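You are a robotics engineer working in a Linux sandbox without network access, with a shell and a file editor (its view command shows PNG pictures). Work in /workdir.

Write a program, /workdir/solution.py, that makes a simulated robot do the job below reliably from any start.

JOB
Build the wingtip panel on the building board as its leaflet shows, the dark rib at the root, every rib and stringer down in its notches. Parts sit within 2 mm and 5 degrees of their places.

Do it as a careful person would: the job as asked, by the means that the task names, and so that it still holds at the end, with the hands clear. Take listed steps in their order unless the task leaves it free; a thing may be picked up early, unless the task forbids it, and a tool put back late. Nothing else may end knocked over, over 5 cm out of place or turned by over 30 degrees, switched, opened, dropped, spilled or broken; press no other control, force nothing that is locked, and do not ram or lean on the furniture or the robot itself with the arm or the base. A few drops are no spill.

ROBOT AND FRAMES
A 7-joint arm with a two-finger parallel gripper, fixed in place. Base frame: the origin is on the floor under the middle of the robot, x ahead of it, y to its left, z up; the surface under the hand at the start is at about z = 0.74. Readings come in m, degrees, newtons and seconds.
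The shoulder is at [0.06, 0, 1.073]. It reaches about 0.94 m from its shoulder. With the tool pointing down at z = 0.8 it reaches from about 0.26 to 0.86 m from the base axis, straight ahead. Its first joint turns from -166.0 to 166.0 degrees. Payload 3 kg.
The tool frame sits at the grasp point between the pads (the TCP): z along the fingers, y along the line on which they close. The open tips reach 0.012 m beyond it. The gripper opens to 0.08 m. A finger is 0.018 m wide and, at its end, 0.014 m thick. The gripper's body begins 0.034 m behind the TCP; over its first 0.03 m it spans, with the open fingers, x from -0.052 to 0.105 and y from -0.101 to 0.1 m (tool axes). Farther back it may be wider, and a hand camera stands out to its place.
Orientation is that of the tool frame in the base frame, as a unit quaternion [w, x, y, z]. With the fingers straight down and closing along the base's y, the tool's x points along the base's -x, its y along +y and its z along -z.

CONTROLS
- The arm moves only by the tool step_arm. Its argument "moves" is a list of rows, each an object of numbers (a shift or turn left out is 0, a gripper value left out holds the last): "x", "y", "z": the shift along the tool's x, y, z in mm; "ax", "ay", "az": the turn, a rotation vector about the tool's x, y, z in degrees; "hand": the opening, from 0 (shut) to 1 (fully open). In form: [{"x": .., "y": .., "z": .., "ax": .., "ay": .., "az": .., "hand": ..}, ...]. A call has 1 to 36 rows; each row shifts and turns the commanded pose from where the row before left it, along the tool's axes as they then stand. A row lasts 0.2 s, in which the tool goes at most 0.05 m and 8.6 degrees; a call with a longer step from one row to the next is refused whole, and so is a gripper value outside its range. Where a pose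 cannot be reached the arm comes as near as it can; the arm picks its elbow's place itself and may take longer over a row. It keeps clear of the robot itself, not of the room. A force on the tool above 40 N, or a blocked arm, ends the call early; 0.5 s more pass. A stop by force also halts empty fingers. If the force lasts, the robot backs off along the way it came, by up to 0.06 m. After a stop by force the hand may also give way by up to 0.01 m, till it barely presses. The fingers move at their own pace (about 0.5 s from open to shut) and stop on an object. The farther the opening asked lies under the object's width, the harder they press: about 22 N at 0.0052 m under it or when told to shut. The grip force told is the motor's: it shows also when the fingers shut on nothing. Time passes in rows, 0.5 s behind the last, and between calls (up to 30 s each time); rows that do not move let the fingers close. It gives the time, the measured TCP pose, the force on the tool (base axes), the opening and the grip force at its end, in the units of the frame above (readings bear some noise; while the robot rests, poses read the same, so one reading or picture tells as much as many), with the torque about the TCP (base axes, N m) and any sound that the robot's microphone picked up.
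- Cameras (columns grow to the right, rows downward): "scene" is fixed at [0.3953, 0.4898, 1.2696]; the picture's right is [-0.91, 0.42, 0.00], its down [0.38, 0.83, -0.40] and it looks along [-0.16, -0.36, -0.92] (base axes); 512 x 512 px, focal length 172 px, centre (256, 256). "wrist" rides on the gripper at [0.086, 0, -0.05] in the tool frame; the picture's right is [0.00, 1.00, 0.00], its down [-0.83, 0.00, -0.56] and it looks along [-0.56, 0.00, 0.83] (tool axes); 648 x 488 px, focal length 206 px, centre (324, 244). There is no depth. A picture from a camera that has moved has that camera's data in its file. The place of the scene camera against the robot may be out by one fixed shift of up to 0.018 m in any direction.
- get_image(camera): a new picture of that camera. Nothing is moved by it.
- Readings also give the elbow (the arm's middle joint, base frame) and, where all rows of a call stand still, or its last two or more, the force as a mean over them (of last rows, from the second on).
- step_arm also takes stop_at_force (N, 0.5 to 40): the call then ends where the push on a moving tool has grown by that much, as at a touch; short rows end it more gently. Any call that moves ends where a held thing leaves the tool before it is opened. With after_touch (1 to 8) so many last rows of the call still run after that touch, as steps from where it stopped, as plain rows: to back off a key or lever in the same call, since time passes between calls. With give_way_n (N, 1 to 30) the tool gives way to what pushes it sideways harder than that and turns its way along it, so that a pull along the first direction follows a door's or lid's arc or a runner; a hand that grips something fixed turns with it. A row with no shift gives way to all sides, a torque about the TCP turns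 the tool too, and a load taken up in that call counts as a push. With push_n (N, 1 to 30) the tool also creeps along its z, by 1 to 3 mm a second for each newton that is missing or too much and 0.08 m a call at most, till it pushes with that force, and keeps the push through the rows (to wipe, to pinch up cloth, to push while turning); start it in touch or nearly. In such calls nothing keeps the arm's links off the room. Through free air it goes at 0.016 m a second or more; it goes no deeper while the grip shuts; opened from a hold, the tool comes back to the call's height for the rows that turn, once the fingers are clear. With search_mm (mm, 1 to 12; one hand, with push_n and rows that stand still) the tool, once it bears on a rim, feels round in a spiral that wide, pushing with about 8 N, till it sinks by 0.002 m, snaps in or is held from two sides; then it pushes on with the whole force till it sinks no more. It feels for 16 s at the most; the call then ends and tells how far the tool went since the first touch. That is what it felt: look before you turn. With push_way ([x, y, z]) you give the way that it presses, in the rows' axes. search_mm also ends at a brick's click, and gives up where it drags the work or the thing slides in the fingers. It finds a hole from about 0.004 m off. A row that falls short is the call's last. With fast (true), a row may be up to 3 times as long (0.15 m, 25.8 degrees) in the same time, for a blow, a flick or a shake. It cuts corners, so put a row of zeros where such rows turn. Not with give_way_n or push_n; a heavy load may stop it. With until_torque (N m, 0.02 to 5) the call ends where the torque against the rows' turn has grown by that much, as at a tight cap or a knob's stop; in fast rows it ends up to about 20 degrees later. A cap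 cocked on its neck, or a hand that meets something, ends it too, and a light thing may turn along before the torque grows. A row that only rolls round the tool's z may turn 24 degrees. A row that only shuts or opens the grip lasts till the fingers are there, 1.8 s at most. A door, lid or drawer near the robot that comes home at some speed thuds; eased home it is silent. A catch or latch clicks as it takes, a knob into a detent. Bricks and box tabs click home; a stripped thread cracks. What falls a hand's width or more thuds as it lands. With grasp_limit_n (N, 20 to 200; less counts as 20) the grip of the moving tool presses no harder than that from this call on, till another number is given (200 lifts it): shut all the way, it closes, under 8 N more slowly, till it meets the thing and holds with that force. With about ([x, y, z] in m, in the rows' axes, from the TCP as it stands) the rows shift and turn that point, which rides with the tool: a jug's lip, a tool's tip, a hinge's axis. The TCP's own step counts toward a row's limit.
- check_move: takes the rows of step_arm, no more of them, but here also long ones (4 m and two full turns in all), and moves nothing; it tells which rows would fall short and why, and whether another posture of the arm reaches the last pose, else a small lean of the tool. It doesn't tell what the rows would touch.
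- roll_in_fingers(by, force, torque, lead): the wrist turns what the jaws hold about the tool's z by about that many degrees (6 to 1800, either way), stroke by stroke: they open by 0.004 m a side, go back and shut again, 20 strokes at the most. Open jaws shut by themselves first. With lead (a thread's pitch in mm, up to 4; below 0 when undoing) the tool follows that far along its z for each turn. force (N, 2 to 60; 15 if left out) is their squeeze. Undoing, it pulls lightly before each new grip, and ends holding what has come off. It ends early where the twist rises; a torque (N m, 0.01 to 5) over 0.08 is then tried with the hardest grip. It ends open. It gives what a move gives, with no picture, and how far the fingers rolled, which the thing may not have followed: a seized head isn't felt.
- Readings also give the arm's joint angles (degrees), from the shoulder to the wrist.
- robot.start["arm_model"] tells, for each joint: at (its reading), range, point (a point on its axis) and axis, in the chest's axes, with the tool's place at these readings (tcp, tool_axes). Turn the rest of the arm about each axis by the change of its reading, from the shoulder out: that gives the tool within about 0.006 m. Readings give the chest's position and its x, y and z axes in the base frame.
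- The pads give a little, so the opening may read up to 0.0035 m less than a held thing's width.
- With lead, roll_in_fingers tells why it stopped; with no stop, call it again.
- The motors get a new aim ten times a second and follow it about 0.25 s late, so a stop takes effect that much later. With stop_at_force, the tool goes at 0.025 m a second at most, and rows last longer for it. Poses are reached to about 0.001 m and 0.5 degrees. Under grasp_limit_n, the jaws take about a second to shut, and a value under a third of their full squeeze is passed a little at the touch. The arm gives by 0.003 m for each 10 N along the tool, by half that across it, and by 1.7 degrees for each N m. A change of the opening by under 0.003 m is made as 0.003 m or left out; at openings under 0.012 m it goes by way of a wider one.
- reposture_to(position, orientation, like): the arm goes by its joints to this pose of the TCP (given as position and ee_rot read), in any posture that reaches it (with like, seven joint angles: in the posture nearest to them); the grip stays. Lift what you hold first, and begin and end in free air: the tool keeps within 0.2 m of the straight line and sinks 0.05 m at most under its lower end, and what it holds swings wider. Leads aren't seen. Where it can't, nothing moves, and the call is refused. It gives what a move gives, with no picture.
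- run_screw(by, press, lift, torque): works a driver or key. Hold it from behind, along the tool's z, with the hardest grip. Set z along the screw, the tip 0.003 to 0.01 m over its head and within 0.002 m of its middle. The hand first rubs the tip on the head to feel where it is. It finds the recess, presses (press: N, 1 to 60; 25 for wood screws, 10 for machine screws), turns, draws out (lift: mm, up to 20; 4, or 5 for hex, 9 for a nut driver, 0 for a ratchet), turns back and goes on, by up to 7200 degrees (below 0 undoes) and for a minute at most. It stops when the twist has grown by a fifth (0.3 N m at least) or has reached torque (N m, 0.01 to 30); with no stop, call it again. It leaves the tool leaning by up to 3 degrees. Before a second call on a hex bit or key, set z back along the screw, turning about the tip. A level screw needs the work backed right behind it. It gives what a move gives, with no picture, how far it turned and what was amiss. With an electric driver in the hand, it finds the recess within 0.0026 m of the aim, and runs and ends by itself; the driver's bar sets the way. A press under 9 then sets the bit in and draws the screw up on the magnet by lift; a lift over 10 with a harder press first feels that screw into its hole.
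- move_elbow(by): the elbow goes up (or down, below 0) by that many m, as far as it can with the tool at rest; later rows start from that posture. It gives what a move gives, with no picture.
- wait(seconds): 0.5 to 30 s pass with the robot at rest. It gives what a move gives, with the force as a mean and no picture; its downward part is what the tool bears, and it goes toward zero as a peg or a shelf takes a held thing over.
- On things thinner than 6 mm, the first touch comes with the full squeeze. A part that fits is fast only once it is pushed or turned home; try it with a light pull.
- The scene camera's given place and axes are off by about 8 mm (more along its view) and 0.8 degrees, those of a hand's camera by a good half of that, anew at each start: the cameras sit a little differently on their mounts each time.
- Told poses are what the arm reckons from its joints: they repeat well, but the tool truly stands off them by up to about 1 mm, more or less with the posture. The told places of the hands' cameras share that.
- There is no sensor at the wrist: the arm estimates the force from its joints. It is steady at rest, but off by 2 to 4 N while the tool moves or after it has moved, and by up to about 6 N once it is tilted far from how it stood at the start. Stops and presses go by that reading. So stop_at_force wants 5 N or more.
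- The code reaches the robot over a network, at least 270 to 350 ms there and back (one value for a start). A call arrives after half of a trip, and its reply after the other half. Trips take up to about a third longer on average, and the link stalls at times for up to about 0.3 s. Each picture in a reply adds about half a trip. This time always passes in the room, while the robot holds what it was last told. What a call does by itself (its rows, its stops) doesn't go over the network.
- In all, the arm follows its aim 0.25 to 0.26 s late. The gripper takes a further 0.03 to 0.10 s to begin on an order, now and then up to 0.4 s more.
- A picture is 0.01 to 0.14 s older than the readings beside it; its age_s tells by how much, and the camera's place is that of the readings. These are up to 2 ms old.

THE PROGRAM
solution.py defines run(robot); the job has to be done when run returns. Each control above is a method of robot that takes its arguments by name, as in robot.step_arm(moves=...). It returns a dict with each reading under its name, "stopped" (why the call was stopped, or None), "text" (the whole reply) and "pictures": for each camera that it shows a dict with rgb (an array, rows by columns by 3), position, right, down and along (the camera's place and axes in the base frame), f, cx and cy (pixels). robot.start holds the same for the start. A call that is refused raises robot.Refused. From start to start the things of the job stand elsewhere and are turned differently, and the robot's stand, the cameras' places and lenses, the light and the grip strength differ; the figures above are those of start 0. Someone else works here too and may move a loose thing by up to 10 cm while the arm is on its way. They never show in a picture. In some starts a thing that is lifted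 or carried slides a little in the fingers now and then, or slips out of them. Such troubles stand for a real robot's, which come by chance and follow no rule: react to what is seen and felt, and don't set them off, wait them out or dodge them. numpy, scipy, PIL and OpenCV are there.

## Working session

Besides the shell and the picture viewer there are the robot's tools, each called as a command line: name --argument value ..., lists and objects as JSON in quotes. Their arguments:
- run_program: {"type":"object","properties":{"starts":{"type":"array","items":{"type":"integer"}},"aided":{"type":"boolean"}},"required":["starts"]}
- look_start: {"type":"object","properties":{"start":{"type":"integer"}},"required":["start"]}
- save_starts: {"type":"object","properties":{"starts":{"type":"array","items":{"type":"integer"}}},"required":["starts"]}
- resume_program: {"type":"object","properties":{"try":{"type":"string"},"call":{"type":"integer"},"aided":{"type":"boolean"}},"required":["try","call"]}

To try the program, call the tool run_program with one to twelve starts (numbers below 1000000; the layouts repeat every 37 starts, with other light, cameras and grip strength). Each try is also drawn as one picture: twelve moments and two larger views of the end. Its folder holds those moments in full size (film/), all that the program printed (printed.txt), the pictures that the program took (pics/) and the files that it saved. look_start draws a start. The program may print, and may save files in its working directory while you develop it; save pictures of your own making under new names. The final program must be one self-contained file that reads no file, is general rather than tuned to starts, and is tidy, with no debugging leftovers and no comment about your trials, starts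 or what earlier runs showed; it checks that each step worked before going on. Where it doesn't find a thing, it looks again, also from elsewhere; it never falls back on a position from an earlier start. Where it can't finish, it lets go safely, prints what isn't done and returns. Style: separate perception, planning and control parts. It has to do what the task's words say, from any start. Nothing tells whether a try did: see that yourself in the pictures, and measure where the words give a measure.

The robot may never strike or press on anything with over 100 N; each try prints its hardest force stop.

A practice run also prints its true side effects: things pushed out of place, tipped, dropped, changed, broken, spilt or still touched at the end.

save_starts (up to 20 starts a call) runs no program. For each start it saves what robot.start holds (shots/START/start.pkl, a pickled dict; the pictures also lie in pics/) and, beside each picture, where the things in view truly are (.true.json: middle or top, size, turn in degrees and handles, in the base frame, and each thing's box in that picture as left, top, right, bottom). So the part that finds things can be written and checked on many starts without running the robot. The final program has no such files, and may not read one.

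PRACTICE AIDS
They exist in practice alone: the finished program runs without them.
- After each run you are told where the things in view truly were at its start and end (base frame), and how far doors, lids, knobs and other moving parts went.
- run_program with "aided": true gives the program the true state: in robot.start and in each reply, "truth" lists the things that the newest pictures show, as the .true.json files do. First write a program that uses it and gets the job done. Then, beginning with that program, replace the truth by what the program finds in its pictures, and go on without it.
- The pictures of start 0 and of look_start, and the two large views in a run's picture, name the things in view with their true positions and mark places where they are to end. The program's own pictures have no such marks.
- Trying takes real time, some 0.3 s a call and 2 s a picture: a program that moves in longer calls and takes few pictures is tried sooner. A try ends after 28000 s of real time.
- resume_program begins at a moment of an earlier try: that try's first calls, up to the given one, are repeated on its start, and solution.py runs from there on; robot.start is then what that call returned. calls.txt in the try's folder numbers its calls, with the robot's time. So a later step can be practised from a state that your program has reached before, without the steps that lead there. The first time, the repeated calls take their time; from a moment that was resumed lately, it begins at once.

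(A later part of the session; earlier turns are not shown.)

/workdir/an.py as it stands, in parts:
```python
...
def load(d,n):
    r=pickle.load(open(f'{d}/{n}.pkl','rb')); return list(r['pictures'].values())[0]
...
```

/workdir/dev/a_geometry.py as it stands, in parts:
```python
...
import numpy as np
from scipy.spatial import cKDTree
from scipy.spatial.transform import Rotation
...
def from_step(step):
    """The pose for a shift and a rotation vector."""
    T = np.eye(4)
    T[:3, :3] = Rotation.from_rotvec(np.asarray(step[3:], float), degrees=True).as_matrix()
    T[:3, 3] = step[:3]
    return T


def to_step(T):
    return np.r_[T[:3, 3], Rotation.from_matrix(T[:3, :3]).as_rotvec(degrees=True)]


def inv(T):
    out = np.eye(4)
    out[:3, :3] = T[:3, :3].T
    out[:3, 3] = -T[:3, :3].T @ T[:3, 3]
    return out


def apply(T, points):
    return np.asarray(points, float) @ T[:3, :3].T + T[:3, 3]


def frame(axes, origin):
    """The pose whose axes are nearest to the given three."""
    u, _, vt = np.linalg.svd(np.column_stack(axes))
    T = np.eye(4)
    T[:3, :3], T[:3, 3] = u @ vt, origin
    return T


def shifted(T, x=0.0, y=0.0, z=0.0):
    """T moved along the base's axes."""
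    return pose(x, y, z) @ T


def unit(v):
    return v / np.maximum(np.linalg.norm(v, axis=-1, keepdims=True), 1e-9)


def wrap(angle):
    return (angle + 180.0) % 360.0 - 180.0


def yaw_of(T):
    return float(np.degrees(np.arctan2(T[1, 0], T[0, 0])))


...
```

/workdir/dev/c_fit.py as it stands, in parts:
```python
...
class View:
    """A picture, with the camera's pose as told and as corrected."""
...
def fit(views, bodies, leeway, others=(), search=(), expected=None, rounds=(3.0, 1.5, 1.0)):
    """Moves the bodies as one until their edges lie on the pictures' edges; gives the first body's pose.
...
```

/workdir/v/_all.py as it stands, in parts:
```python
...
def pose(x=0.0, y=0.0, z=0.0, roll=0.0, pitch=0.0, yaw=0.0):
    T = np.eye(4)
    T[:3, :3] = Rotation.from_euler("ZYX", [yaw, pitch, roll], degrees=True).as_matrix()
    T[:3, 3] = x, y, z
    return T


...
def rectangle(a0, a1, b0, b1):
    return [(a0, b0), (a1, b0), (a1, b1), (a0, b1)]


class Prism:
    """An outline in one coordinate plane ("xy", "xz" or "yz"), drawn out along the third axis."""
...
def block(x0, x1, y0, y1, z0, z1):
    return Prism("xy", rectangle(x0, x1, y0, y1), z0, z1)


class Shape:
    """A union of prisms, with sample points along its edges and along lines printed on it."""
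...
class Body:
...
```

View /workdir/v/a.png

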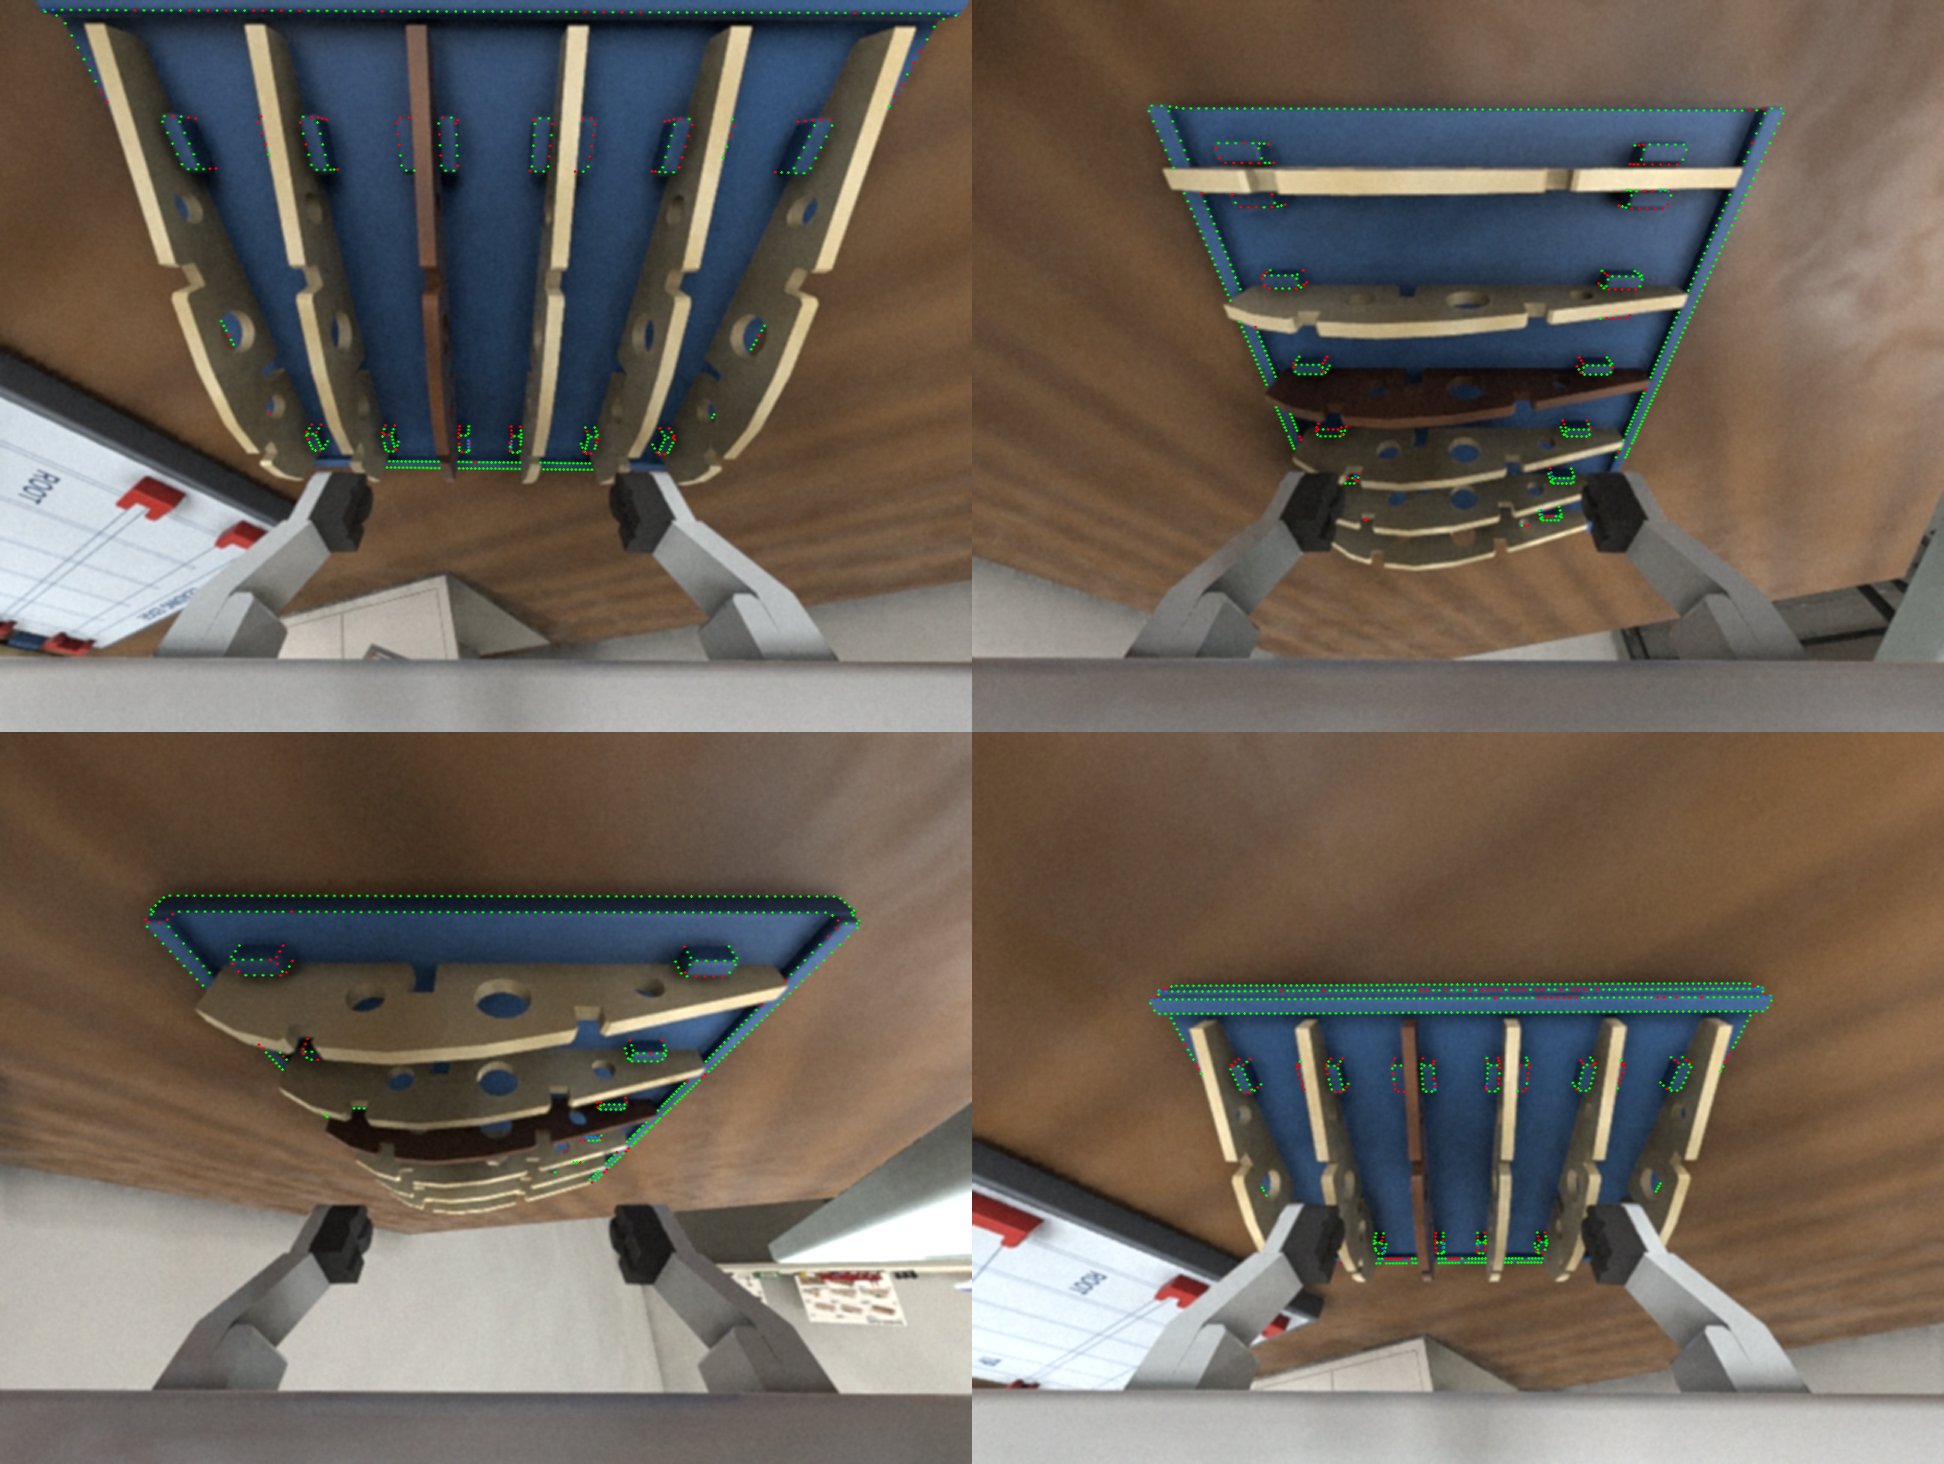

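```bash
cd /workdir && cat > dev/b_models.py <<'E'
# ======================================================================================
# The kit, the furniture of the job and the gripper
# ======================================================================================

STATIONS = (-140.0, -84.0, -28.0, 28.0, 84.0, 140.0)
HALF_SPAN, HALF_CHORD = 158.0, 71.5
NOTCH = 4.6
TABLE_Z = 740.0
BOARD_THICKNESS, BRACKET_HEIGHT, REST_HEIGHT, RACK_FLOOR = 16.0, 9.0, 14.0, 8.0
LANES = {"trailing edge": (-75.0, 22.0), "leading edge": (73.0, 16.0), "spar": (19.0, 6.0)}
STRINGER_SEATS = ((-21.0, 16.0), (43.9, 21.9))
RACK_SLOTS = (-85.0, -51.0, -17.0, 17.0, 51.0, 85.0)


def notched_strip(whole, notched):
    cuts = [-HALF_SPAN] + [x + side * NOTCH / 2 for x in STATIONS for side in (-1, 1)] + [HALF_SPAN]
    return Shape([whole] + [Prism("yz", notched, a, b) for a, b in zip(cuts[::2], cuts[1::2])])


def leading_edge_shape():
    nose = [(-1, 0), (4.3, 0), (7, 2), (8, 6), (7, 10.5), (3.3, 13.9), (-1, 16.4)]
    return notched_strip(Prism("yz", nose, -HALF_SPAN, HALF_SPAN), [(-8, 0), (-1, 0), (-1, 16.4), (-8, 19)])


def trailing_edge_shape():
    tail = [(-11, 0), (3, 0), (3, 8.5), (-11, 4)]
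    return notched_strip(Prism("yz", tail, -HALF_SPAN, HALF_SPAN), [(3, 0), (11, 0), (11, 10.8), (3, 8.5)])


def spar_shape():
    return notched_strip(block(-HALF_SPAN, HALF_SPAN, -3, 3, 0, 11), rectangle(-3, 3, 11, 22))


def rib_shape():
    outline = [(-71.5, 0), (-71.5, 8.4), (-24.4, 21.4), (-24.4, 15.9), (-17.6, 15.9), (-17.6, 23.1), (2, 27.6),
               (15, 29.2), (28, 29.8), (40.5, 28.2), (40.5, 21.9), (47.3, 21.9), (47.3, 27), (57, 24.6),
               (65, 20.5), (71.5, 16.6), (71.5, 0), (22.3, 0), (22.3, 11.2), (15.7, 11.2), (15.7, 0)]
    turn = np.radians(np.arange(0, 360, 30))
    holes = [np.column_stack([x + r * np.cos(turn), z + r * np.sin(turn)])
             for x, z, r in ((-36.9, 8.8, 4.1), (-1, 12.8, 7.1), (32, 12.8, 5.1))]
    return Shape([Prism("xz", outline, -2.1, 2.1, holes)])


def board_shape():
    prisms, lines = [block(-180, 180, -106, 104, -BOARD_THICKNESS, -1)], []
    for middle, width in LANES.values():
        gap, out = width / 2 + 0.45, width / 2 + 6.3
        bracket = [(147.8, gap), (147.8, out), (169.7, out), (169.7, -out),
                   (147.8, -out), (147.8, -gap), (158.5, -gap), (158.5, gap)]
        prisms += [Prism("xy", [(end * x, middle + y) for x, y in bracket], 0, 8.2) for end in (-1, 1)]
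        lines += [((-145, y, 0), (145, y, 0)) for y in (middle - width / 2, middle + width / 2)]
    lines += [((x + side, -71, 0), (x + side, 71, 0)) for x in STATIONS for side in (-2, 2)]
    paper = [(x, y, 0) for x, y in rectangle(-175.15, 175.15, -101.15, 99.15)]
    return Shape(prisms, borders=list(zip(paper, paper[1:] + paper[:1])), lines=lines)


def rack_shape():
    """The ribs stand along its x."""
    prisms = [block(-80.8, 80.8, -100, 100, 0, 7.2)]
    prisms += [block(x - 2.4, x + 2.4, -100, 100, 7.2, 11.5) for x in (-77.1, 77.1)]
    prisms += [block(x - 5.5, x + 5.5, y + side - 2.1, y + side + 2.1, 7.2, 14)
               for x in (-51.3, 58.9) for y in RACK_SLOTS for side in (-5.2, 5.2)]
    return Shape(prisms)


def rest_shape():
    """The strips lie along its x."""
    prisms = [block(x - 12, x + 12, -95, 95, 0, 13.3) for x in (-112, 112)] + [block(-100, 100, -8.5, 8.5, 0, 3.8)]
    prisms += [block(x - 7.3, x + 7.3, y - 2.7, y + 2.7, 13.3, 21.2) for x in (-112, 112) for y in (-84.8, -71.6)]
    return Shape(prisms)


def gripper_bodies(tool, opening):
    return [Body(FINGER, tool @ pose(yaw=turn) @ pose(y=opening / 2)) for turn in (0, 180)] + [Body(PALM, tool)]


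LEADING_EDGE, TRAILING_EDGE, SPAR, RIB = leading_edge_shape(), trailing_edge_shape(), spar_shape(), rib_shape()
STRINGER = Shape([block(-HALF_SPAN, HALF_SPAN, -3, 3, 0, 6)])
BOARD, RACK, REST = board_shape(), rack_shape(), rest_shape()
FINGER = Shape([Prism("yz", [(-0.7, 13), (15.5, 13), (15.5, -4), (28, -20), (28, -36), (9, -36), (9, -20),
                             (6, -7), (-0.7, -7)], -10.5, 10.5)])
PALM = Shape([block(-30, 30, -101, 101, -60, -35)])

E
cat mot.py; cat dev/e1.py; ls runs/007_start1 runs/008_start1; python3 mot.py 2>&1 | head -90
```

```text
import pickle,numpy as np,sys,glob
sys.path.insert(0,'dev'); from base import *
np.set_printoptions(suppress=True,linewidth=200,precision=2)
log=pickle.load(open(sorted(glob.glob('runs/*/log.pkl'))[-1],'rb'))
C0=log[0][2][0]; R0=down(51)@Rot.from_rotvec(np.radians([-0.21,-0.1,-0.18])).as_matrix()
pc=np.array([0.38,0.40,0.86]); Rc=down(51); pp=log[0][1]; Rp=R0
for rows,p,c,t in log[1:]:
    for r in rows:
        pc=pc+Rc@np.array([r.get(k,0) for k in 'xyz'])/1000; Rc=Rc@Rot.from_rotvec(np.radians([r.get(k,0) for k in('ax','ay','az')])).as_matrix()
    s=f"{np.array(list(rows[0].values()))} dp tool {Rc.T@(p-pp)*1000} base {(p-pp)*1000} |{np.linalg.norm(p-pp)*1000:.2f}| err {Rc.T@(p-pc)*1000}"
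    if c is not None:
        R=c[0]@C0.T@R0; d=np.degrees(Rot.from_matrix(Rp.T@R).as_rotvec()); s+=f" dR {d} |{np.linalg.norm(d):.2f}| err {np.degrees(Rot.from_matrix(Rc.T@R).as_rotvec())}"; Rp=R
    pp=p; print(s)
def campose(robot):
    p=robot.get_image(camera='wrist')['pictures']['wrist']
    R=np.column_stack([p['right'],p['down'],p['along']]); u,s,vt=np.linalg.svd(R); return u@vt,np.array(p['position'])
def run(robot):
    A=Arm(robot)
    A.go(np.array([0.38,0.40,0.86]),down(51))
    A.last=robot.wait(seconds=1)
    log=[]
    def rep(rows,pic=True):
        r=robot.step_arm(moves=rows) if rows else robot.wait(seconds=0.5)
        log.append((rows,np.array(r['position']),campose(robot) if pic else None,r['clock']))
    rep([])
    rng=np.random.default_rng(0)
    for i in range(20):
        a=float(rng.uniform(0.5,3)*(-1)**i); rep([{'az':a}])
    for i in range(30):
        a=float(rng.uniform(1,6)*(-1)**i); rep([{'xyz'[i//10]:a}],i%5==0)
    for i in range(30):
        d=rng.normal(size=3)*3; rep([dict(zip('xyz',map(float,d)))],False)
    for i in range(20):
        d=rng.normal(size=3)*1; rep([dict(zip(('ax','ay','az'),map(float,d)))])
    pickle.dump(log,open('log.pkl','wb'))
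runs/007_start1:
calls.txt
film
film.png
pics
printed.txt
solution.py

runs/008_start1:
calls.txt
film
film.png
log.pkl
pics
printed.txt
solution.py
[2.09] dp tool [0. 0. 0.] base [0. 0. 0.] |0.00| err [ 0.09 -0.35  0.  ] dR [0.02 0.   2.21] |2.21| err [-0.2  -0.09 -0.06]
[-1.17] dp tool [-0.06 -0.08  0.  ] base [0.1 0.  0. ] |0.10| err [ 0.04 -0.42  0.  ] dR [-0.02 -0.01 -1.02] |1.02| err [-0.22 -0.1   0.1 ]
[0.6] dp tool [0. 0. 0.] base [0. 0. 0.] |0.00| err [ 0.03 -0.42  0.  ] dR [0.02 0.   0.53] |0.53| err [-0.2  -0.1   0.02]
[-0.54] dp tool [0. 0. 0.] base [0. 0. 0.] |0.00| err [ 0.04 -0.42  0.  ] dR [ 0.    0.   -0.52] |0.52| err [-0.2  -0.1   0.04]
[2.53] dp tool [0. 0. 0.] base [0. 0. 0.] |0.00| err [ 0.02 -0.42  0.  ] dR [-0.   -0.02  2.27] |2.27| err [-0.21 -0.11 -0.23]
[-2.78] dp tool [ 0.   0.  -0.1] base [0.  0.  0.1] |0.10| err [ 0.04 -0.42 -0.1 ] dR [ 0.01  0.03 -2.79] |2.79| err [-0.19 -0.09 -0.23]
[2.02] dp tool [0. 0. 0.] base [0. 0. 0.] |0.00| err [ 0.02 -0.42 -0.1 ] dR [-0.02 -0.01  2.02] |2.02| err [-0.21 -0.1  -0.23]
[-2.32] dp tool [-0.08  0.06  0.  ] base [0.  0.1 0. ] |0.10| err [-0.04 -0.36 -0.1 ] dR [ 0.01 -0.   -2.24] |2.24| err [-0.19 -0.11 -0.15]
[1.86] dp tool [0. 0. 0.] base [0. 0. 0.] |0.00| err [-0.05 -0.36 -0.1 ] dR [-0.01 -0.02  1.96] |1.96| err [-0.21 -0.12 -0.05]
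[-2.84] dp tool [0. 0. 0.] base [0. 0. 0.] |0.00| err [-0.03 -0.36 -0.1 ] dR [-0.01 -0.   -2.79] |2.79| err [-0.21 -0.13  0.  ]
[2.54] dp tool [-0.07 -0.08  0.  ] base [0.1 0.  0. ] |0.10| err [-0.11 -0.43 -0.1 ] dR [0.02 0.01 2.24] |2.24| err [-0.19 -0.12 -0.3 ]
[-0.51] dp tool [0. 0. 0.] base [0. 0. 0.] |0.00| err [-0.11 -0.43 -0.1 ] dR [-0.  0. -0.] |0.00| err [-0.19 -0.12  0.21]
[2.64] dp tool [ 0.07 -0.07  0.  ] base [ 0.  -0.1  0. ] |0.10| err [-0.05 -0.5  -0.1 ] dR [ 0.   -0.01  2.19] |2.19| err [-0.19 -0.12 -0.25]
[-0.58] dp tool [-0.07 -0.07  0.  ] base [0.1 0.  0. ] |0.10| err [-0.12 -0.57 -0.1 ] dR [-0.    0.   -0.48] |0.48| err [-0.2  -0.12 -0.14]
[2.32] dp tool [0.35 0.78 0.  ] base [-0.8  0.3  0. ] |0.85| err [ 0.21  0.21 -0.1 ] dR [ 0.01 -0.03  2.21] |2.21| err [-0.19 -0.15 -0.26]
[-0.94] dp tool [-0.06 -0.35  0.1 ] base [ 0.3 -0.2 -0.1] |0.37| err [ 0.14 -0.14  0.  ] dR [-0.    0.   -0.51] |0.51| err [-0.19 -0.15  0.17]
[2.66] dp tool [0. 0. 0.] base [0. 0. 0.] |0.00| err [ 0.14 -0.15  0.  ] dR [ 0.   -0.01  2.57] |2.57| err [-0.2  -0.15  0.08]
[-1.85] dp tool [-0.07 -0.07  0.  ] base [0.1 0.  0. ] |0.10| err [ 0.07 -0.21  0.  ] dR [ 0.01  0.03 -1.87] |1.87| err [-0.18 -0.13  0.06]
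[1.25] dp tool [0.   0.14 0.  ] base [-0.1  0.1  0. ] |0.14| err [ 0.07 -0.07  0.  ] dR [-0.   -0.02  1.02] |1.02| err [-0.19 -0.15 -0.17]
[-1.56] dp tool [ 0.   -0.14  0.  ] base [ 0.1 -0.1  0. ] |0.14| err [ 0.07 -0.21  0.  ] dR [-0.01 -0.   -1.51] |1.51| err [-0.2  -0.15 -0.12]
[1.14] dp tool [ 1.06  0.51 -0.1 ] base [-1.1 -0.4  0.1] |1.17| err [-0.01  0.29 -0.1 ] dR [ 0.01 -0.   -0.01] |0.01| err [-0.19 -0.16 -0.13]
[-1.62] dp tool [-1.48 -0.51  0.  ] base [1.4 0.7 0. ] |1.57| err [ 0.13 -0.22 -0.1 ]
[4.35] dp tool [ 4.88 -0.16  0.5 ] base [-3.3 -3.6 -0.5] |4.91| err [ 0.66 -0.38  0.4 ]
[-4.24] dp tool [-4.96  0.52 -0.4 ] base [3.1 3.9 0.4] |5.00| err [-0.06  0.14  0.  ]
[4.08] dp tool [ 4.17 -0.17  0.2 ] base [-2.8 -3.1 -0.2] |4.18| err [ 0.03 -0.03  0.2 ]
[-2.92] dp tool [-2.62 -0.1   0.1 ] base [ 1.9  1.8 -0.1] |2.62| err [ 0.34 -0.13  0.3 ] dR [ 0. -0.  0.] |0.01| err [-0.19 -0.16 -0.12]
[5.99] dp tool [5.65 0.34 0.  ] base [-4.2 -3.8  0. ] |5.66| err [0.   0.21 0.3 ]
[-5.9] dp tool [-5.58 -0.27 -0.3 ] base [4.1 3.8 0.3] |5.60| err [ 0.32 -0.06  0.  ]
[4.43] dp tool [4.31 0.54 0.4 ] base [-3.4 -2.7 -0.4] |4.36| err [0.21 0.48 0.4 ]
[-4.25] dp tool [-5.01 -0.69 -0.4 ] base [4.  3.1 0.4] |5.08| err [-0.56 -0.21  0.  ]
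[4.44] dp tool [0.73 4.89 0.3 ] base [-4.   2.9 -0.3] |4.95| err [0.17 0.24 0.3 ] dR [0.   0.02 0.01] |0.02| err [-0.19 -0.14 -0.12]
[-2.94] dp tool [ 0.17 -3.11  0.2 ] base [ 2.1 -2.3 -0.2] |3.12| err [0.35 0.07 0.5 ]
[1.68] dp tool [-0.44  1.41 -0.1 ] base [-0.7  1.3  0.1] |1.48| err [-0.09 -0.19  0.4 ]
[-4.61] dp tool [-0.31 -4.74 -0.2 ] base [ 3.6 -3.1  0.2] |4.75| err [-0.4  -0.33  0.2 ]
[3.63] dp tool [0.24 4.1  0.2 ] base [-3.1  2.7 -0.2] |4.12| err [-0.16  0.15  0.4 ]
[-2.55] dp tool [ 0.03 -2.55 -0.1 ] base [ 1.8 -1.8  0.1] |2.55| err [-0.13  0.16  0.3 ] dR [-0.01  0.01  0.01] |0.02| err [-0.2  -0.14 -0.11]
[3.43] dp tool [0.6  3.19 0.  ] base [-2.7  1.8  0. ] |3.24| err [ 0.47 -0.08  0.3 ]
[-5.45] dp tool [-0.3  -5.45  0.  ] base [ 4.1 -3.6  0. ] |5.46| err [ 0.17 -0.09  0.3 ]
[5.67] dp tool [ 0.16  5.59 -0.1 ] base [-4.1  3.8  0.1] |5.59| err [ 0.33 -0.17  0.2 ]
[-2.79] dp tool [-0.26 -2.27  0.1 ] base [ 1.8 -1.4 -0.1] |2.28| err [0.07 0.36 0.3 ]
[3.86] dp tool [ 0.21 -0.07  3.9 ] base [-0.1 -0.2 -3.9] |3.91| err [0.28 0.29 0.34] dR [ 0.02 -0.01 -0.02] |0.03| err [-0.18 -0.14 -0.13]
[-2.61] dp tool [ 0.07 -0.07 -2.9 ] base [ 0.  -0.1  2.9] |2.90| err [0.35 0.22 0.05]
[3.97] dp tool [-0.07  0.35  3.8 ] base [-0.2  0.3 -3.8] |3.82| err [ 0.28  0.57 -0.12]
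[-2.69] dp tool [-0.07 -0.21 -2.1 ] base [ 0.2 -0.1  2.1] |2.11| err [0.21 0.36 0.47]
[2.96] dp tool [ 0.21 -0.07  2.7 ] base [-0.1 -0.2 -2.7] |2.71| err [0.42 0.29 0.21]
[-5.45] dp tool [-0.    0.14 -5.  ] base [-0.1  0.1  5. ] |5.00| err [0.42 0.43 0.66] dR [-0.01  0.01  0.01] |0.02| err [-0.19 -0.14 -0.11]
[2.14] dp tool [-0.07  0.07  1.4 ] base [ 0.   0.1 -1.4] |1.40| err [ 0.35  0.5  -0.07]
[-4.12] dp tool [-0.07 -0.07 -3.4 ] base [0.1 0.  3.4] |3.40| err [0.28 0.43 0.64]
[1.42] dp tool [ 0.07 -0.07  1.1 ] base [ 0.  -0.1 -1.1] |1.10| err [0.35 0.36 0.32]
[-5.16] dp tool [ 0.28  0.14 -5.1 ] base [-0.3 -0.1  5.1] |5.11| err [0.63 0.5  0.39]
[ 1.07 -3.62 -0.01] dp tool [ 1.1  -3.74  0.1 ] base [ 1.9 -3.4 -0.1] |3.90| err [0.66 0.39 0.5 ]
[ 1.97 -3.87  1.19] dp tool [ 1.45 -3.8   1.1 ] base [ 1.7 -3.7 -1.1] |4.22| err [0.14 0.45 0.41]
[ 1.29  2.09 -3.55] dp tool [ 1.25  2.13 -3.9 ] base [-2.4  0.6  3.9] |4.62| err [0.11 0.5  0.07]
[-1.99 -1.31 -3.51] dp tool [-1.96 -1.58 -3.7 ] base [2.5 0.3 3.7] |4.48| err [ 0.13  0.23 -0.12]
[ 5.22 -1.49  0.99] dp tool [ 4.97 -2.07  0.6 ] base [-2.  -5.  -0.6] |5.42| err [-0.12 -0.35 -0.51]
[-0.78  4.75  3.96] dp tool [-0.41  5.3   4.4 ] base [-3.5  4.  -4.4] |6.90| err [ 0.25  0.2  -0.07]
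[ 1.9  -6.61  0.16] dp tool [ 1.9  -6.49  0.6 ] base [ 3.3 -5.9 -0.6] |6.79| err [0.25 0.32 0.37]
[ 2.05  3.01 -1.85] dp tool [ 1.95  2.99 -1.7 ] base [-3.5  0.7  1.7] |3.95| err [0.15 0.3  0.53]
[ 5.47 -3.96 -1.98] dp tool [ 5.63 -4.26 -2.6 ] base [-0.9 -7.   2.6] |7.52| err [ 0.31  0.   -0.09]
[2.81 0.15 6.01] dp tool [ 3.25 -0.11  6.3 ] base [-2.2 -2.4 -6.3] |7.09| err [ 0.76 -0.25  0.2 ]
[ 0.57 -1.9  -1.13] dp tool [ 0.16 -1.55 -1.  ] base [ 1.  -1.2  1. ] |1.85| err [0.35 0.09 0.34]
[-3.27 -3.83  1.89] dp tool [-3.5  -3.71  1.9 ] base [ 5.1 -0.1 -1.9] |5.44| err [0.13 0.21 0.34]
[ 1.74  3.88 -2.26] dp tool [ 1.66  3.41 -2.7 ] base [-3.6  1.2  2.7] |4.66| err [ 0.05 -0.26 -0.09]
[ 5.07 -0.86  4.72] dp tool [ 5.02 -0.16  4.8 ] base [-3.4 -3.7 -4.8] |6.95| err [ 0.    0.44 -0.01]
[-1.3  -2.21  0.75] dp tool [-1.1  -2.98  1.  ] base [ 2.9 -1.3 -1. ] |3.33| err [ 0.2  -0.33  0.24]
[ 3.09  0.48 -1.76] dp tool [ 2.4   0.87 -2.  ] base [-2.3 -1.1  2. ] |3.24| err [-0.5   0.06 -0.01]
[-4.02 -4.2   1.51] dp tool [-3.49 -4.7   1.2 ] base [ 5.8 -0.8 -1.2] |5.98| err [ 0.04 -0.44 -0.32]
[ 2.97 -0.49 -3.22] dp tool [ 2.9  0.1 -2.7] base [-2.1 -2.   2.7] |3.96| err [-0.03  0.15  0.21]
[ 2.62 -3.84 -2.14] dp tool [ 3.29 -4.07 -2.8 ] base [ 0.6 -5.2  2.8] |5.94| err [ 0.64 -0.07 -0.45]
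[ 1.86 -6.75  1.16] dp tool [ 1.91 -6.77  1.5 ] base [ 3.5 -6.1 -1.5] |7.19| err [ 0.69 -0.09 -0.11]
[-1.74  0.33 -0.23] dp tool [-1.92  0.76  0.  ] base [0.8 1.9 0. ] |2.06| err [0.51 0.34 0.11]
[ 0.61  2.08 -2.28] dp tool [-0.02  1.84 -2.9 ] base [-1.3  1.3  2.9] |3.43| err [-0.11  0.09 -0.51]
[4.26 2.18 2.53] dp tool [4.79 2.31 3.  ] base [-5.  -1.8 -3. ] |6.10| err [ 0.41  0.23 -0.04]
[3.49 2.36 2.53] dp tool [3.44 2.65 2.4 ] base [-4.3 -0.6 -2.4] |4.96| err [ 0.35  0.52 -0.17]
[ 0.23 -4.28 -0.41] dp tool [ 0.4  -4.31 -0.3 ] base [ 2.8 -3.3  0.3] |4.34| err [ 0.53  0.49 -0.07]
[-2.31 -4.27  0.78] dp tool [-2.78 -4.7   1.  ] base [ 5.3 -1.3 -1. ] |5.55| err [0.05 0.06 0.16]
[-1.71 -3.09 -3.13] dp tool [-1.46 -2.91 -3.2 ] base [ 3.1 -1.   3.2] |4.57| err [0.3  0.24 0.09]
[0.81 1.08 3.97] dp tool [0.13 0.85 3.7 ] base [-0.7  0.5 -3.7] |3.80| err [-0.37  0.01 -0.18]
[-0.04  3.13  4.21] dp tool [0.61 3.05 4.3 ] base [-2.6  1.7 -4.3] |5.30| err [ 0.28 -0.07 -0.09]
[ 3.45 -7.1   3.69] dp tool [ 3.61 -7.03  3.8 ] base [ 2.5 -7.5 -3.8] |8.77| err [ 0.43 -0.01  0.02]
[0.34 0.42 0.37] dp tool [-0.14  0.28 -0.2 ] base [-0.1  0.3  0.2] |0.37| err [ 0.29  0.27 -0.17] dR [0.25 0.42 0.49] |0.70| err [-0.27 -0.14  0.01]
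[ 0.38  0.32 -0.36] dp tool [-0.   0.   0.1] base [ 0.   0.  -0.1] |0.10| err [ 0.29  0.27 -0.07] dR [ 0.26  0.45 -0.51] |0.72| err [-0.4  -0.01 -0.14]
[-1.9  -0.11 -0.8 ] dp tool [-0.06 -0.35 -0.11] base [ 0.3 -0.2  0.1] |0.37| err [ 0.23 -0.07 -0.17] dR [-1.78 -0.17 -0.52] |1.86| err [-0.27 -0.08  0.14]
[ 1.08 -0.29  0.08] dp tool [0.07 0.07 0.  ] base [-0.1  0.   0. ] |0.10| err [ 0.29 -0.01 -0.17] dR [ 0.88 -0.49 -0.01] |1.01| err [-0.47 -0.27  0.05]
[-0.85 -0.51 -0.01] dp tool [0.35 0.08 0.1 ] base [-0.3 -0.2 -0.1] |0.37| err [ 0.65  0.07 -0.08] dR [-0.26 -0.42 -0.  ] |0.49| err [ 0.12 -0.18  0.06]
[-1.49  0.3  -0.11] dp tool [-0.85  0.27 -0.29] base [0.4 0.8 0.3] |0.94| err [-0.21  0.35 -0.36] dR [-1.9   0.39 -0.38] |1.97| err [-0.29 -0.09 -0.22]
[-1.19 -2.4   0.51] dp tool [ 0.64 -0.07  0.07] base [-0.4 -0.5 -0.1] |0.65| err [ 0.42  0.29 -0.27] dR [-1.31 -2.39  0.74] |2.83| err [-0.42 -0.08  0.02]
[-0.3  -0.53 -0.24] dp tool [ 0.01 -0.15  0.09] base [ 0.1 -0.1 -0.1] |0.17| err [ 0.42  0.15 -0.19] dR [-0.22 -0.41 -0.02] |0.46| err [-0.34  0.04  0.24]
[ 1.82 -0.05  0.09] dp tool [-0.06 -0.22  0.1 ] base [ 0.2 -0.1 -0.1] |0.24| err [ 0.36 -0.07 -0.1 ] dR [ 1.87 -0.36 -0.27] |1.92| err [-0.28 -0.26 -0.11]
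[-1.49  1.65  0.92] dp tool [-0.35  0.2   0.12] base [ 0.1  0.4 -0.1] |0.42| err [0.01 0.13 0.03] dR [-1.45  1.71  0.98] |2.45| err [-0.25 -0.19 -0.06]
```

```bash
cd /workdir && ls runs/008_start1/pics | head -5; cat runs/008_start1/pics/$(ls runs/008_start1/pics | grep json | head -1); head -20 runs/008_start1/calls.txt; python3 - <<'E'
import pickle
s=pickle.load(open('shots/1/start.pkl','rb'))
for k,v in s.items():
    if k!='pictures': print(k,':',v)
print({k:v for k,v in s['pictures']['wrist'].items() if k!='rgb'})
E
```

```text
000_scene.json
000_scene.png
000_wrist.json
000_wrist.png
005_wrist.json
{"position": [0.0634, 0.6464, 1.2709], "right": [-0.2584, -0.966, 0.0], "down": [-0.8422, 0.2253, -0.4898], "along": [0.4731, -0.1266, -0.8719], "f": 171.6, "cx": 256.0, "cy": 256.0, "age_s": 0.1}1 2.3 s step_arm
2 4.1 s wait
3 5.5 s wait
4 5.8 s get_image
5 7.0 s step_arm
6 7.3 s get_image
7 8.5 s step_arm
8 8.8 s get_image
9 10.0 s step_arm
10 10.3 s get_image
11 11.5 s step_arm
12 11.8 s get_image
13 13.0 s step_arm
14 13.3 s get_image
15 14.5 s step_arm
16 14.8 s get_image
17 16.0 s step_arm
18 16.3 s get_image
19 17.5 s step_arm
20 17.8 s get_image
stopped : None
text : clock: 0.0
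position: [0.3088, 0.467, 1.0878]
ee_rot: [0.0, 0.0, 1.0, 0.0]
contact_force: [0.0, 0.0, 0.0]
ft_torque: [0.0, 0.0, 0.0]
grip_width: 0.08
gripper_force: 0.0
joint angles: [60.0, -3.9, 1.9, 120.6, 0.2, 63.3, 61.8]
elbow: [0.0879, 0.0539, 1.3941]
chest position: [-0.0, -0.0001, 1.0729]
chest axes: [[1.0, 0.0, 0.0], [0.0, 1.0, 0.0], [0.0, 0.0, 1.0]]
clock : 0.0
position : [0.3088, 0.467, 1.0878]
ee_rot : [0.0, 0.0, 1.0, 0.0]
contact_force : [0.0, 0.0, 0.0]
ft_torque : [0.0, 0.0, 0.0]
grip_width : 0.08
gripper_force : 0.0
joint angles : [60.0, -3.9, 1.9, 120.6, 0.2, 63.3, 61.8]
elbow : [0.0879, 0.0539, 1.3941]
chest position : [-0.0, -0.0001, 1.0729]
chest axes : [[1.0, 0.0, 0.0], [0.0, 1.0, 0.0], [0.0, 0.0, 1.0]]
arm_model : {'at': [60.0, -3.88, 1.9, 120.59, 0.16, 63.29, 61.82], 'range': [[-164.0, 164.0], [-99.0, 99.0], [-164.0, 164.0], [6.0, 174.0], [-164.0, 164.0], [-33.0, 179.0], [-209.0, 119.0]], 'point': [[0.06, 0.0, 0.0], [0.06, 0.0, 0.0], [0.0493, -0.0185, 0.3153], [0.0881, 0.0541, 0.3209], [0.2673, 0.3893, 0.2219], [0.2673, 0.3893, 0.2219], [0.3089, 0.4668, 0.1149]], 'axis': [[0.0, 0.0, 1.0], [-0.866, 0.5, 0.0], [-0.0338, -0.0586, 0.9977], [-0.8821, 0.4711, -0.0022], [0.4217, 0.7874, -0.4495], [-0.8815, 0.4722, 0.0003], [-0.0003, 0.0001, -1.0]], 'slides': [False, False, False, False, False, False, False], 'tcp': [0.3088, 0.4669, 0.0149], 'tool_axes': [[-1.0, 0.0, 0.0003], [0.0, 1.0, 0.0001], [-0.0003, 0.0001, -1.0]]}
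{'position': array([0.2221, 0.468 , 1.1392]), 'right': array([ 4.e-04,  1.e+00, -5.e-04]), 'down': array([ 0.8262, -0.    ,  0.5634]), 'along': array([ 5.634e-01, -6.000e-04, -8.262e-01]), 'f': 206.0, 'cx': 324.0, 'cy': 244.0, 'age_s': 0.106}
```

```bash
cd /workdir && cat >> dev/c_fit.py <<'E'

def calibrate(views, seen, expected):
    """The hand camera's true place on its mount, and the board's pose, from that pose as each view saw it."""
    in_camera = [inv(v.pose) @ T for v, T in zip(views, seen)]

    def misfit(x):
        correction, board = from_step(x[:6]), expected @ from_step(x[6:])
        apart = [to_step(inv(board) @ v.told @ correction @ T) / (0.3, 0.3, 0.4, 0.15, 0.15, 0.06)
                 for v, T in zip(views, in_camera)]
        return np.concatenate(apart + [x / (5, 5, 5, 0.7, 0.7, 0.7, 50, 50, 0.5, 0.05, 0.05, 20)])

    x = least_squares(misfit, np.zeros(12), loss="soft_l1", f_scale=2.0).x
    return from_step(x[:6]), expected @ from_step(x[6:]), float(np.sqrt(np.mean(misfit(x) ** 2)))

E
sed -i 's/^from scipy.spatial import cKDTree/from scipy.optimize import least_squares\nfrom scipy.spatial import cKDTree/' dev/a_geometry.py
cat > dev/f_control.py <<'E'
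# ======================================================================================
# Control
# ======================================================================================


class Arm:
    """Moves the tool through poses in the base frame and keeps the latest readings."""

    FULL_OPENING = 80.0
    ROWS_PER_CALL = 36

    def __init__(self, robot):
        self.robot = robot
        self._note(robot.start)
        self.command = self.tool
        self.offset = np.zeros(3)

    def _note(self, reply):
        w, x, y, z = reply["ee_rot"]
        self.tool = np.eye(4)
        self.tool[:3, :3] = Rotation.from_quat([x, y, z, w]).as_matrix()
        self.tool[:3, 3] = 1000 * np.asarray(reply["position"])
        self.opening = 1000 * reply["grip_width"]
        self.force = np.asarray(reply["contact_force"], float)
        self.torque = np.asarray(reply["ft_torque"], float)
        self.joints = np.asarray(reply["joint angles"], float)
        self.reply = reply

    def run(self, poses, opening=None, **options):
        """Goes through the poses, one a row; gives the reason if the robot stopped early."""
        for first in range(0, len(poses), self.ROWS_PER_CALL):
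            rows = []
            for T in poses[first:first + self.ROWS_PER_CALL]:
                rows.append(dict(zip(("x", "y", "z", "ax", "ay", "az"), map(float, to_step(inv(self.command) @ T)))))
                self.command = T
            if opening is not None:
                rows[0]["hand"] = float(np.clip(opening / self.FULL_OPENING, 0, 1))
            self._note(self.robot.step_arm(moves=rows, **options))
            if self.reply["stopped"]:
                self.command = self.tool
                return self.reply["stopped"]
        return None

    def line(self, goal, stride=40.0, turn=7.0, rest=1, **options):
        """Goes straight to the goal with at most that stride and turn in a row."""
        return self.run(straight(self.command, goal, stride, turn) + [goal] * rest, **options)

    def set_opening(self, opening, **options):
        return self.run([self.command], opening, **options)

    def wait(self, seconds=0.5):
        self._note(self.robot.wait(seconds=seconds))

    def picture(self, camera):
        return self.robot.get_image(camera=camera)["pictures"][camera]

E
cat > dev/e_plan.py <<'E'
# ======================================================================================
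# Planning
# ======================================================================================


def hand(position, heading, pitch=0.0, roll=0.0):
    """The tool pointing down with its camera looking toward the heading; pitch leans the fingers that way."""
    return pose(*position, yaw=heading) @ pose(roll=roll) @ pose(pitch=180 - pitch)


def straight(start, goal, stride, turn):
    step = to_step(inv(start) @ goal)
    count = int(np.ceil(max(np.linalg.norm(step[:3]) / stride, np.linalg.norm(step[3:]) / turn, 1e-6)))
    return [start @ from_step(step * k / count) for k in range(1, count + 1)]

E
cat > build.py <<'E'
import sys,glob
src=''.join(open(f).read().rstrip('\n')+'\n\n\n' for f in sorted(glob.glob('/workdir/dev/[a-y]_*.py'))).rstrip('\n')+'\n'
for extra in sys.argv[1:]: src+='\n\n'+open('/workdir/dev/'+extra).read()
open('/workdir/solution.py','w').write(src)
E
sed -i 's/\[a-z\]_\*/[a-y]_*/' lib.py
cat > dev/x.py <<'E'
np.set_printoptions(suppress=True,linewidth=200,precision=2)
class X:
    def __init__(s,robot):
        s.r=robot; s.arm=Arm(robot); st=robot.start; m=st['arm_model']
        tool0=frame(list((np.array(st['chest axes']).T@np.array(m['tool_axes']).T).T),1000*np.array(st['position']))
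        s.mount=inv(tool0)@View(st['pictures']['wrist']).told; s.cal=np.eye(4); s.arm.command=tool0
        s.truth=st['truth'] if isinstance(st['truth'],list) else st['truth']['things']
    def true(s,name):
        return [pose(*(1000*np.array(t['centre'][:2])),1000*t['foot_top_z'][0],yaw=t['yaw']) for t in s.truth if t['name']==name]
    def view(s):
        v=View(s.arm.picture('wrist'),s.cal); v.tool=v.told@inv(s.mount); v.gripper=gripper_bodies(v.tool,s.arm.opening); return v
    def go(s,T,**k):
        r=s.arm.line(T,**k); s.log('go',T,r); return r
    def log(s,tag,T=None,r=None):
        a=s.arm; print(tag,'err' ,to_step(inv(T if T is not None else a.command)@a.tool),'z',a.tool[2,3].round(1),'F',a.force,'M',a.torque,'w',a.opening,a.reply['gripper_force'],r or '',a.reply['clock'],[l for l in a.reply['text'].split('\n') if 'sound' in l.lower()] or '')
    def lookpose(s,target,height,heading,pitch=0,ahead=10):
        T=hand((0,0,0),heading,pitch); cam=T@s.mount
        d=np.array([np.cos(np.radians(heading)),np.sin(np.radians(heading)),0])
        eye=np.array(target)+[0,0,height]-d*height*np.tan(np.radians(ahead))
        return shifted(T,*(eye-cam[:3,3]))
    def heading(s,p,yaw):
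        az=np.degrees(np.arctan2(p[1],p[0]-60))
        return min((yaw,yaw+180),key=lambda h:abs(wrap(h-az-45)))
    def calib(s):
        B=s.true('building board')[0]@pose(y=1,z=16); y=yaw_of(B); c=B[:3,3]
        h=s.heading(c,y); az=np.degrees(np.arctan2(c[1],c[0]-60)); h=az+wrap(h-az)
        views=[];seen=[]
        for hd,ht,pt,ah in ((az,230,0,15),(az-90,200,0,20),(az,170,-20,0),(az+90,200,0,20)):
            s.go(s.lookpose(c,ht,hd,pt,ah),rest=2); v=s.view()
            f=fit([v],[Body(BOARD,B)],[10,10,6,1,1,2],search=[((0,1),(12,12)),((2,5),(8,2)),((0,1),(4,4))])
            print('board',to_step(inv(B)@f.pose),f.support); views.append(v); seen.append(f.pose)
        s.cal,s.B,rms=calibrate(views,seen,B); print('cal',to_step(s.cal),'board',to_step(inv(B)@s.B),rms)
    def settle(s,goal,tol=(0.2,0.15,0.06),tries=12):
        a=s.arm; rng=np.random.default_rng(0); bias=np.zeros(2)
        a.line(goal,stride=10)
        for k in range(tries):
            e=to_step(inv(goal)@a.tool); print('   settle',k,e)
            okp=abs(e[0])<tol[0] and abs(e[1])<tol[1]; oky=abs(e[5])<tol[2]
            if okp and oky: return
            out=np.zeros(6)
            if not okp: out[:2]=unit(rng.normal(size=2))*rng.uniform(1.5,2.5)
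            if not oky: out[5]=rng.uniform(0.6,1.4)*rng.choice([-1,1])
            a.run([goal@from_step(out),goal])
E
cat > dev/e2.py <<'E'
def run(robot):
    s=X(robot); a=s.arm; s.calib()
    P=s.true('trailing edge strip')[0]; sh=TRAILING_EDGE
    hd=s.heading(P[:3,3],yaw_of(P))
    s.go(s.lookpose(P[:3,3],170,hd,0,25),rest=2,opening=40); v1=s.view()
    s.go(hand(P[:3,3]+[0,0,50],hd),rest=2); v2=s.view()
    f=fit([v1,v2],[Body(sh,P)],[5,5,1,.5,.5,2],search=[((1,5),(4,2)),((0,),(4,))]); print('part',to_step(inv(P)@f.pose),f.support); P=f.pose
    G=hand(apply(P,(0,0,12)),s.heading(P[:3,3],yaw_of(P)))
    s.go(shifted(G,z=25)); s.go(G,stride=8); s.view()
    a.set_opening(0); s.log('shut'); print(a.reply['text']); v=s.view()
    f=fit([v],[Body(sh,P)],[1,1,1,2,1,1]); print('held',to_step(inv(P)@f.pose),f.support,to_step(inv(v.tool)@f.pose))
    H=inv(v.tool)@f.pose
    s.go(shifted(G,z=45),stride=15); v=s.view()
    f=fit([v],[Body(sh,v.tool@H)],[1,1,1,2,1,1]); print('held',to_step(inv(v.tool@H)@f.pose),f.support,f.lengthwise); H=inv(v.tool)@f.pose
    goal=s.B@pose(y=-75)
    s.go(shifted(goal,z=45)@inv(H)); s.go(shifted(goal,z=13)@inv(H),stride=10)
    for it in range(3):
        v=s.view()
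        f=fit([v],[Body(sh,v.tool@H)],[1,1,1,2,1,1]); held=Body(sh,f.pose)
        b=fit([v],[Body(BOARD,s.B)],[1,1,1,.2,.2,.3],others=[held])
        print('hover held',to_step(inv(v.tool@H)@f.pose),f.support,f.lengthwise,'board',to_step(inv(s.B)@b.pose),b.support,'rel',to_step(inv(b.pose@pose(y=-75))@f.pose))
        H=inv(v.tool)@f.pose; goal=b.pose@pose(y=-75)
        s.settle(shifted(goal,z=13)@inv(H))
    for dx,dy,dyaw in ((0,0,0),(0,0.5,0),(0,1,0),(0,1.5,0),(0,-1,0),(0,-1.5,0),(0,2,0),(1,0,0),(1.5,0,0),(2,0,0),(0,0,0.5),(0,0,0)):
        T=shifted(goal@pose(dx,dy,yaw=dyaw),z=13)@inv(H); s.settle(T,tries=6)
        print('TRY',dx,dy,dyaw)
        r=s.go(shifted(T,z=-11),stride=2,stop_at_force=8); v=s.view()
        f=fit([v],[Body(sh,v.tool@H)],[1,1,1,2,1,1]); print('   held',to_step(inv(v.tool@H)@f.pose),f.support,'rel',to_step(inv(goal)@f.pose))
        s.go(T,stride=4); v=s.view()
        f=fit([v],[Body(sh,v.tool@H)],[1,1,1,2,1,1]); print('   held',to_step(inv(v.tool@H)@f.pose),f.support); H=inv(v.tool)@f.pose
    r=s.go(shifted(T,z=-12),stride=2,stop_at_force=8)
    a.set_opening(32); s.log('open'); s.go(shifted(T,z=60)); v=s.view()
    f=fit([v],[Body(sh,goal)],[1,1,1,2,1,1]); print('placed',to_step(inv(goal)@f.pose),f.support)
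E
python3 build.py x.py e2.py && python3 -c "import solution"
```

```text
(no output)
```

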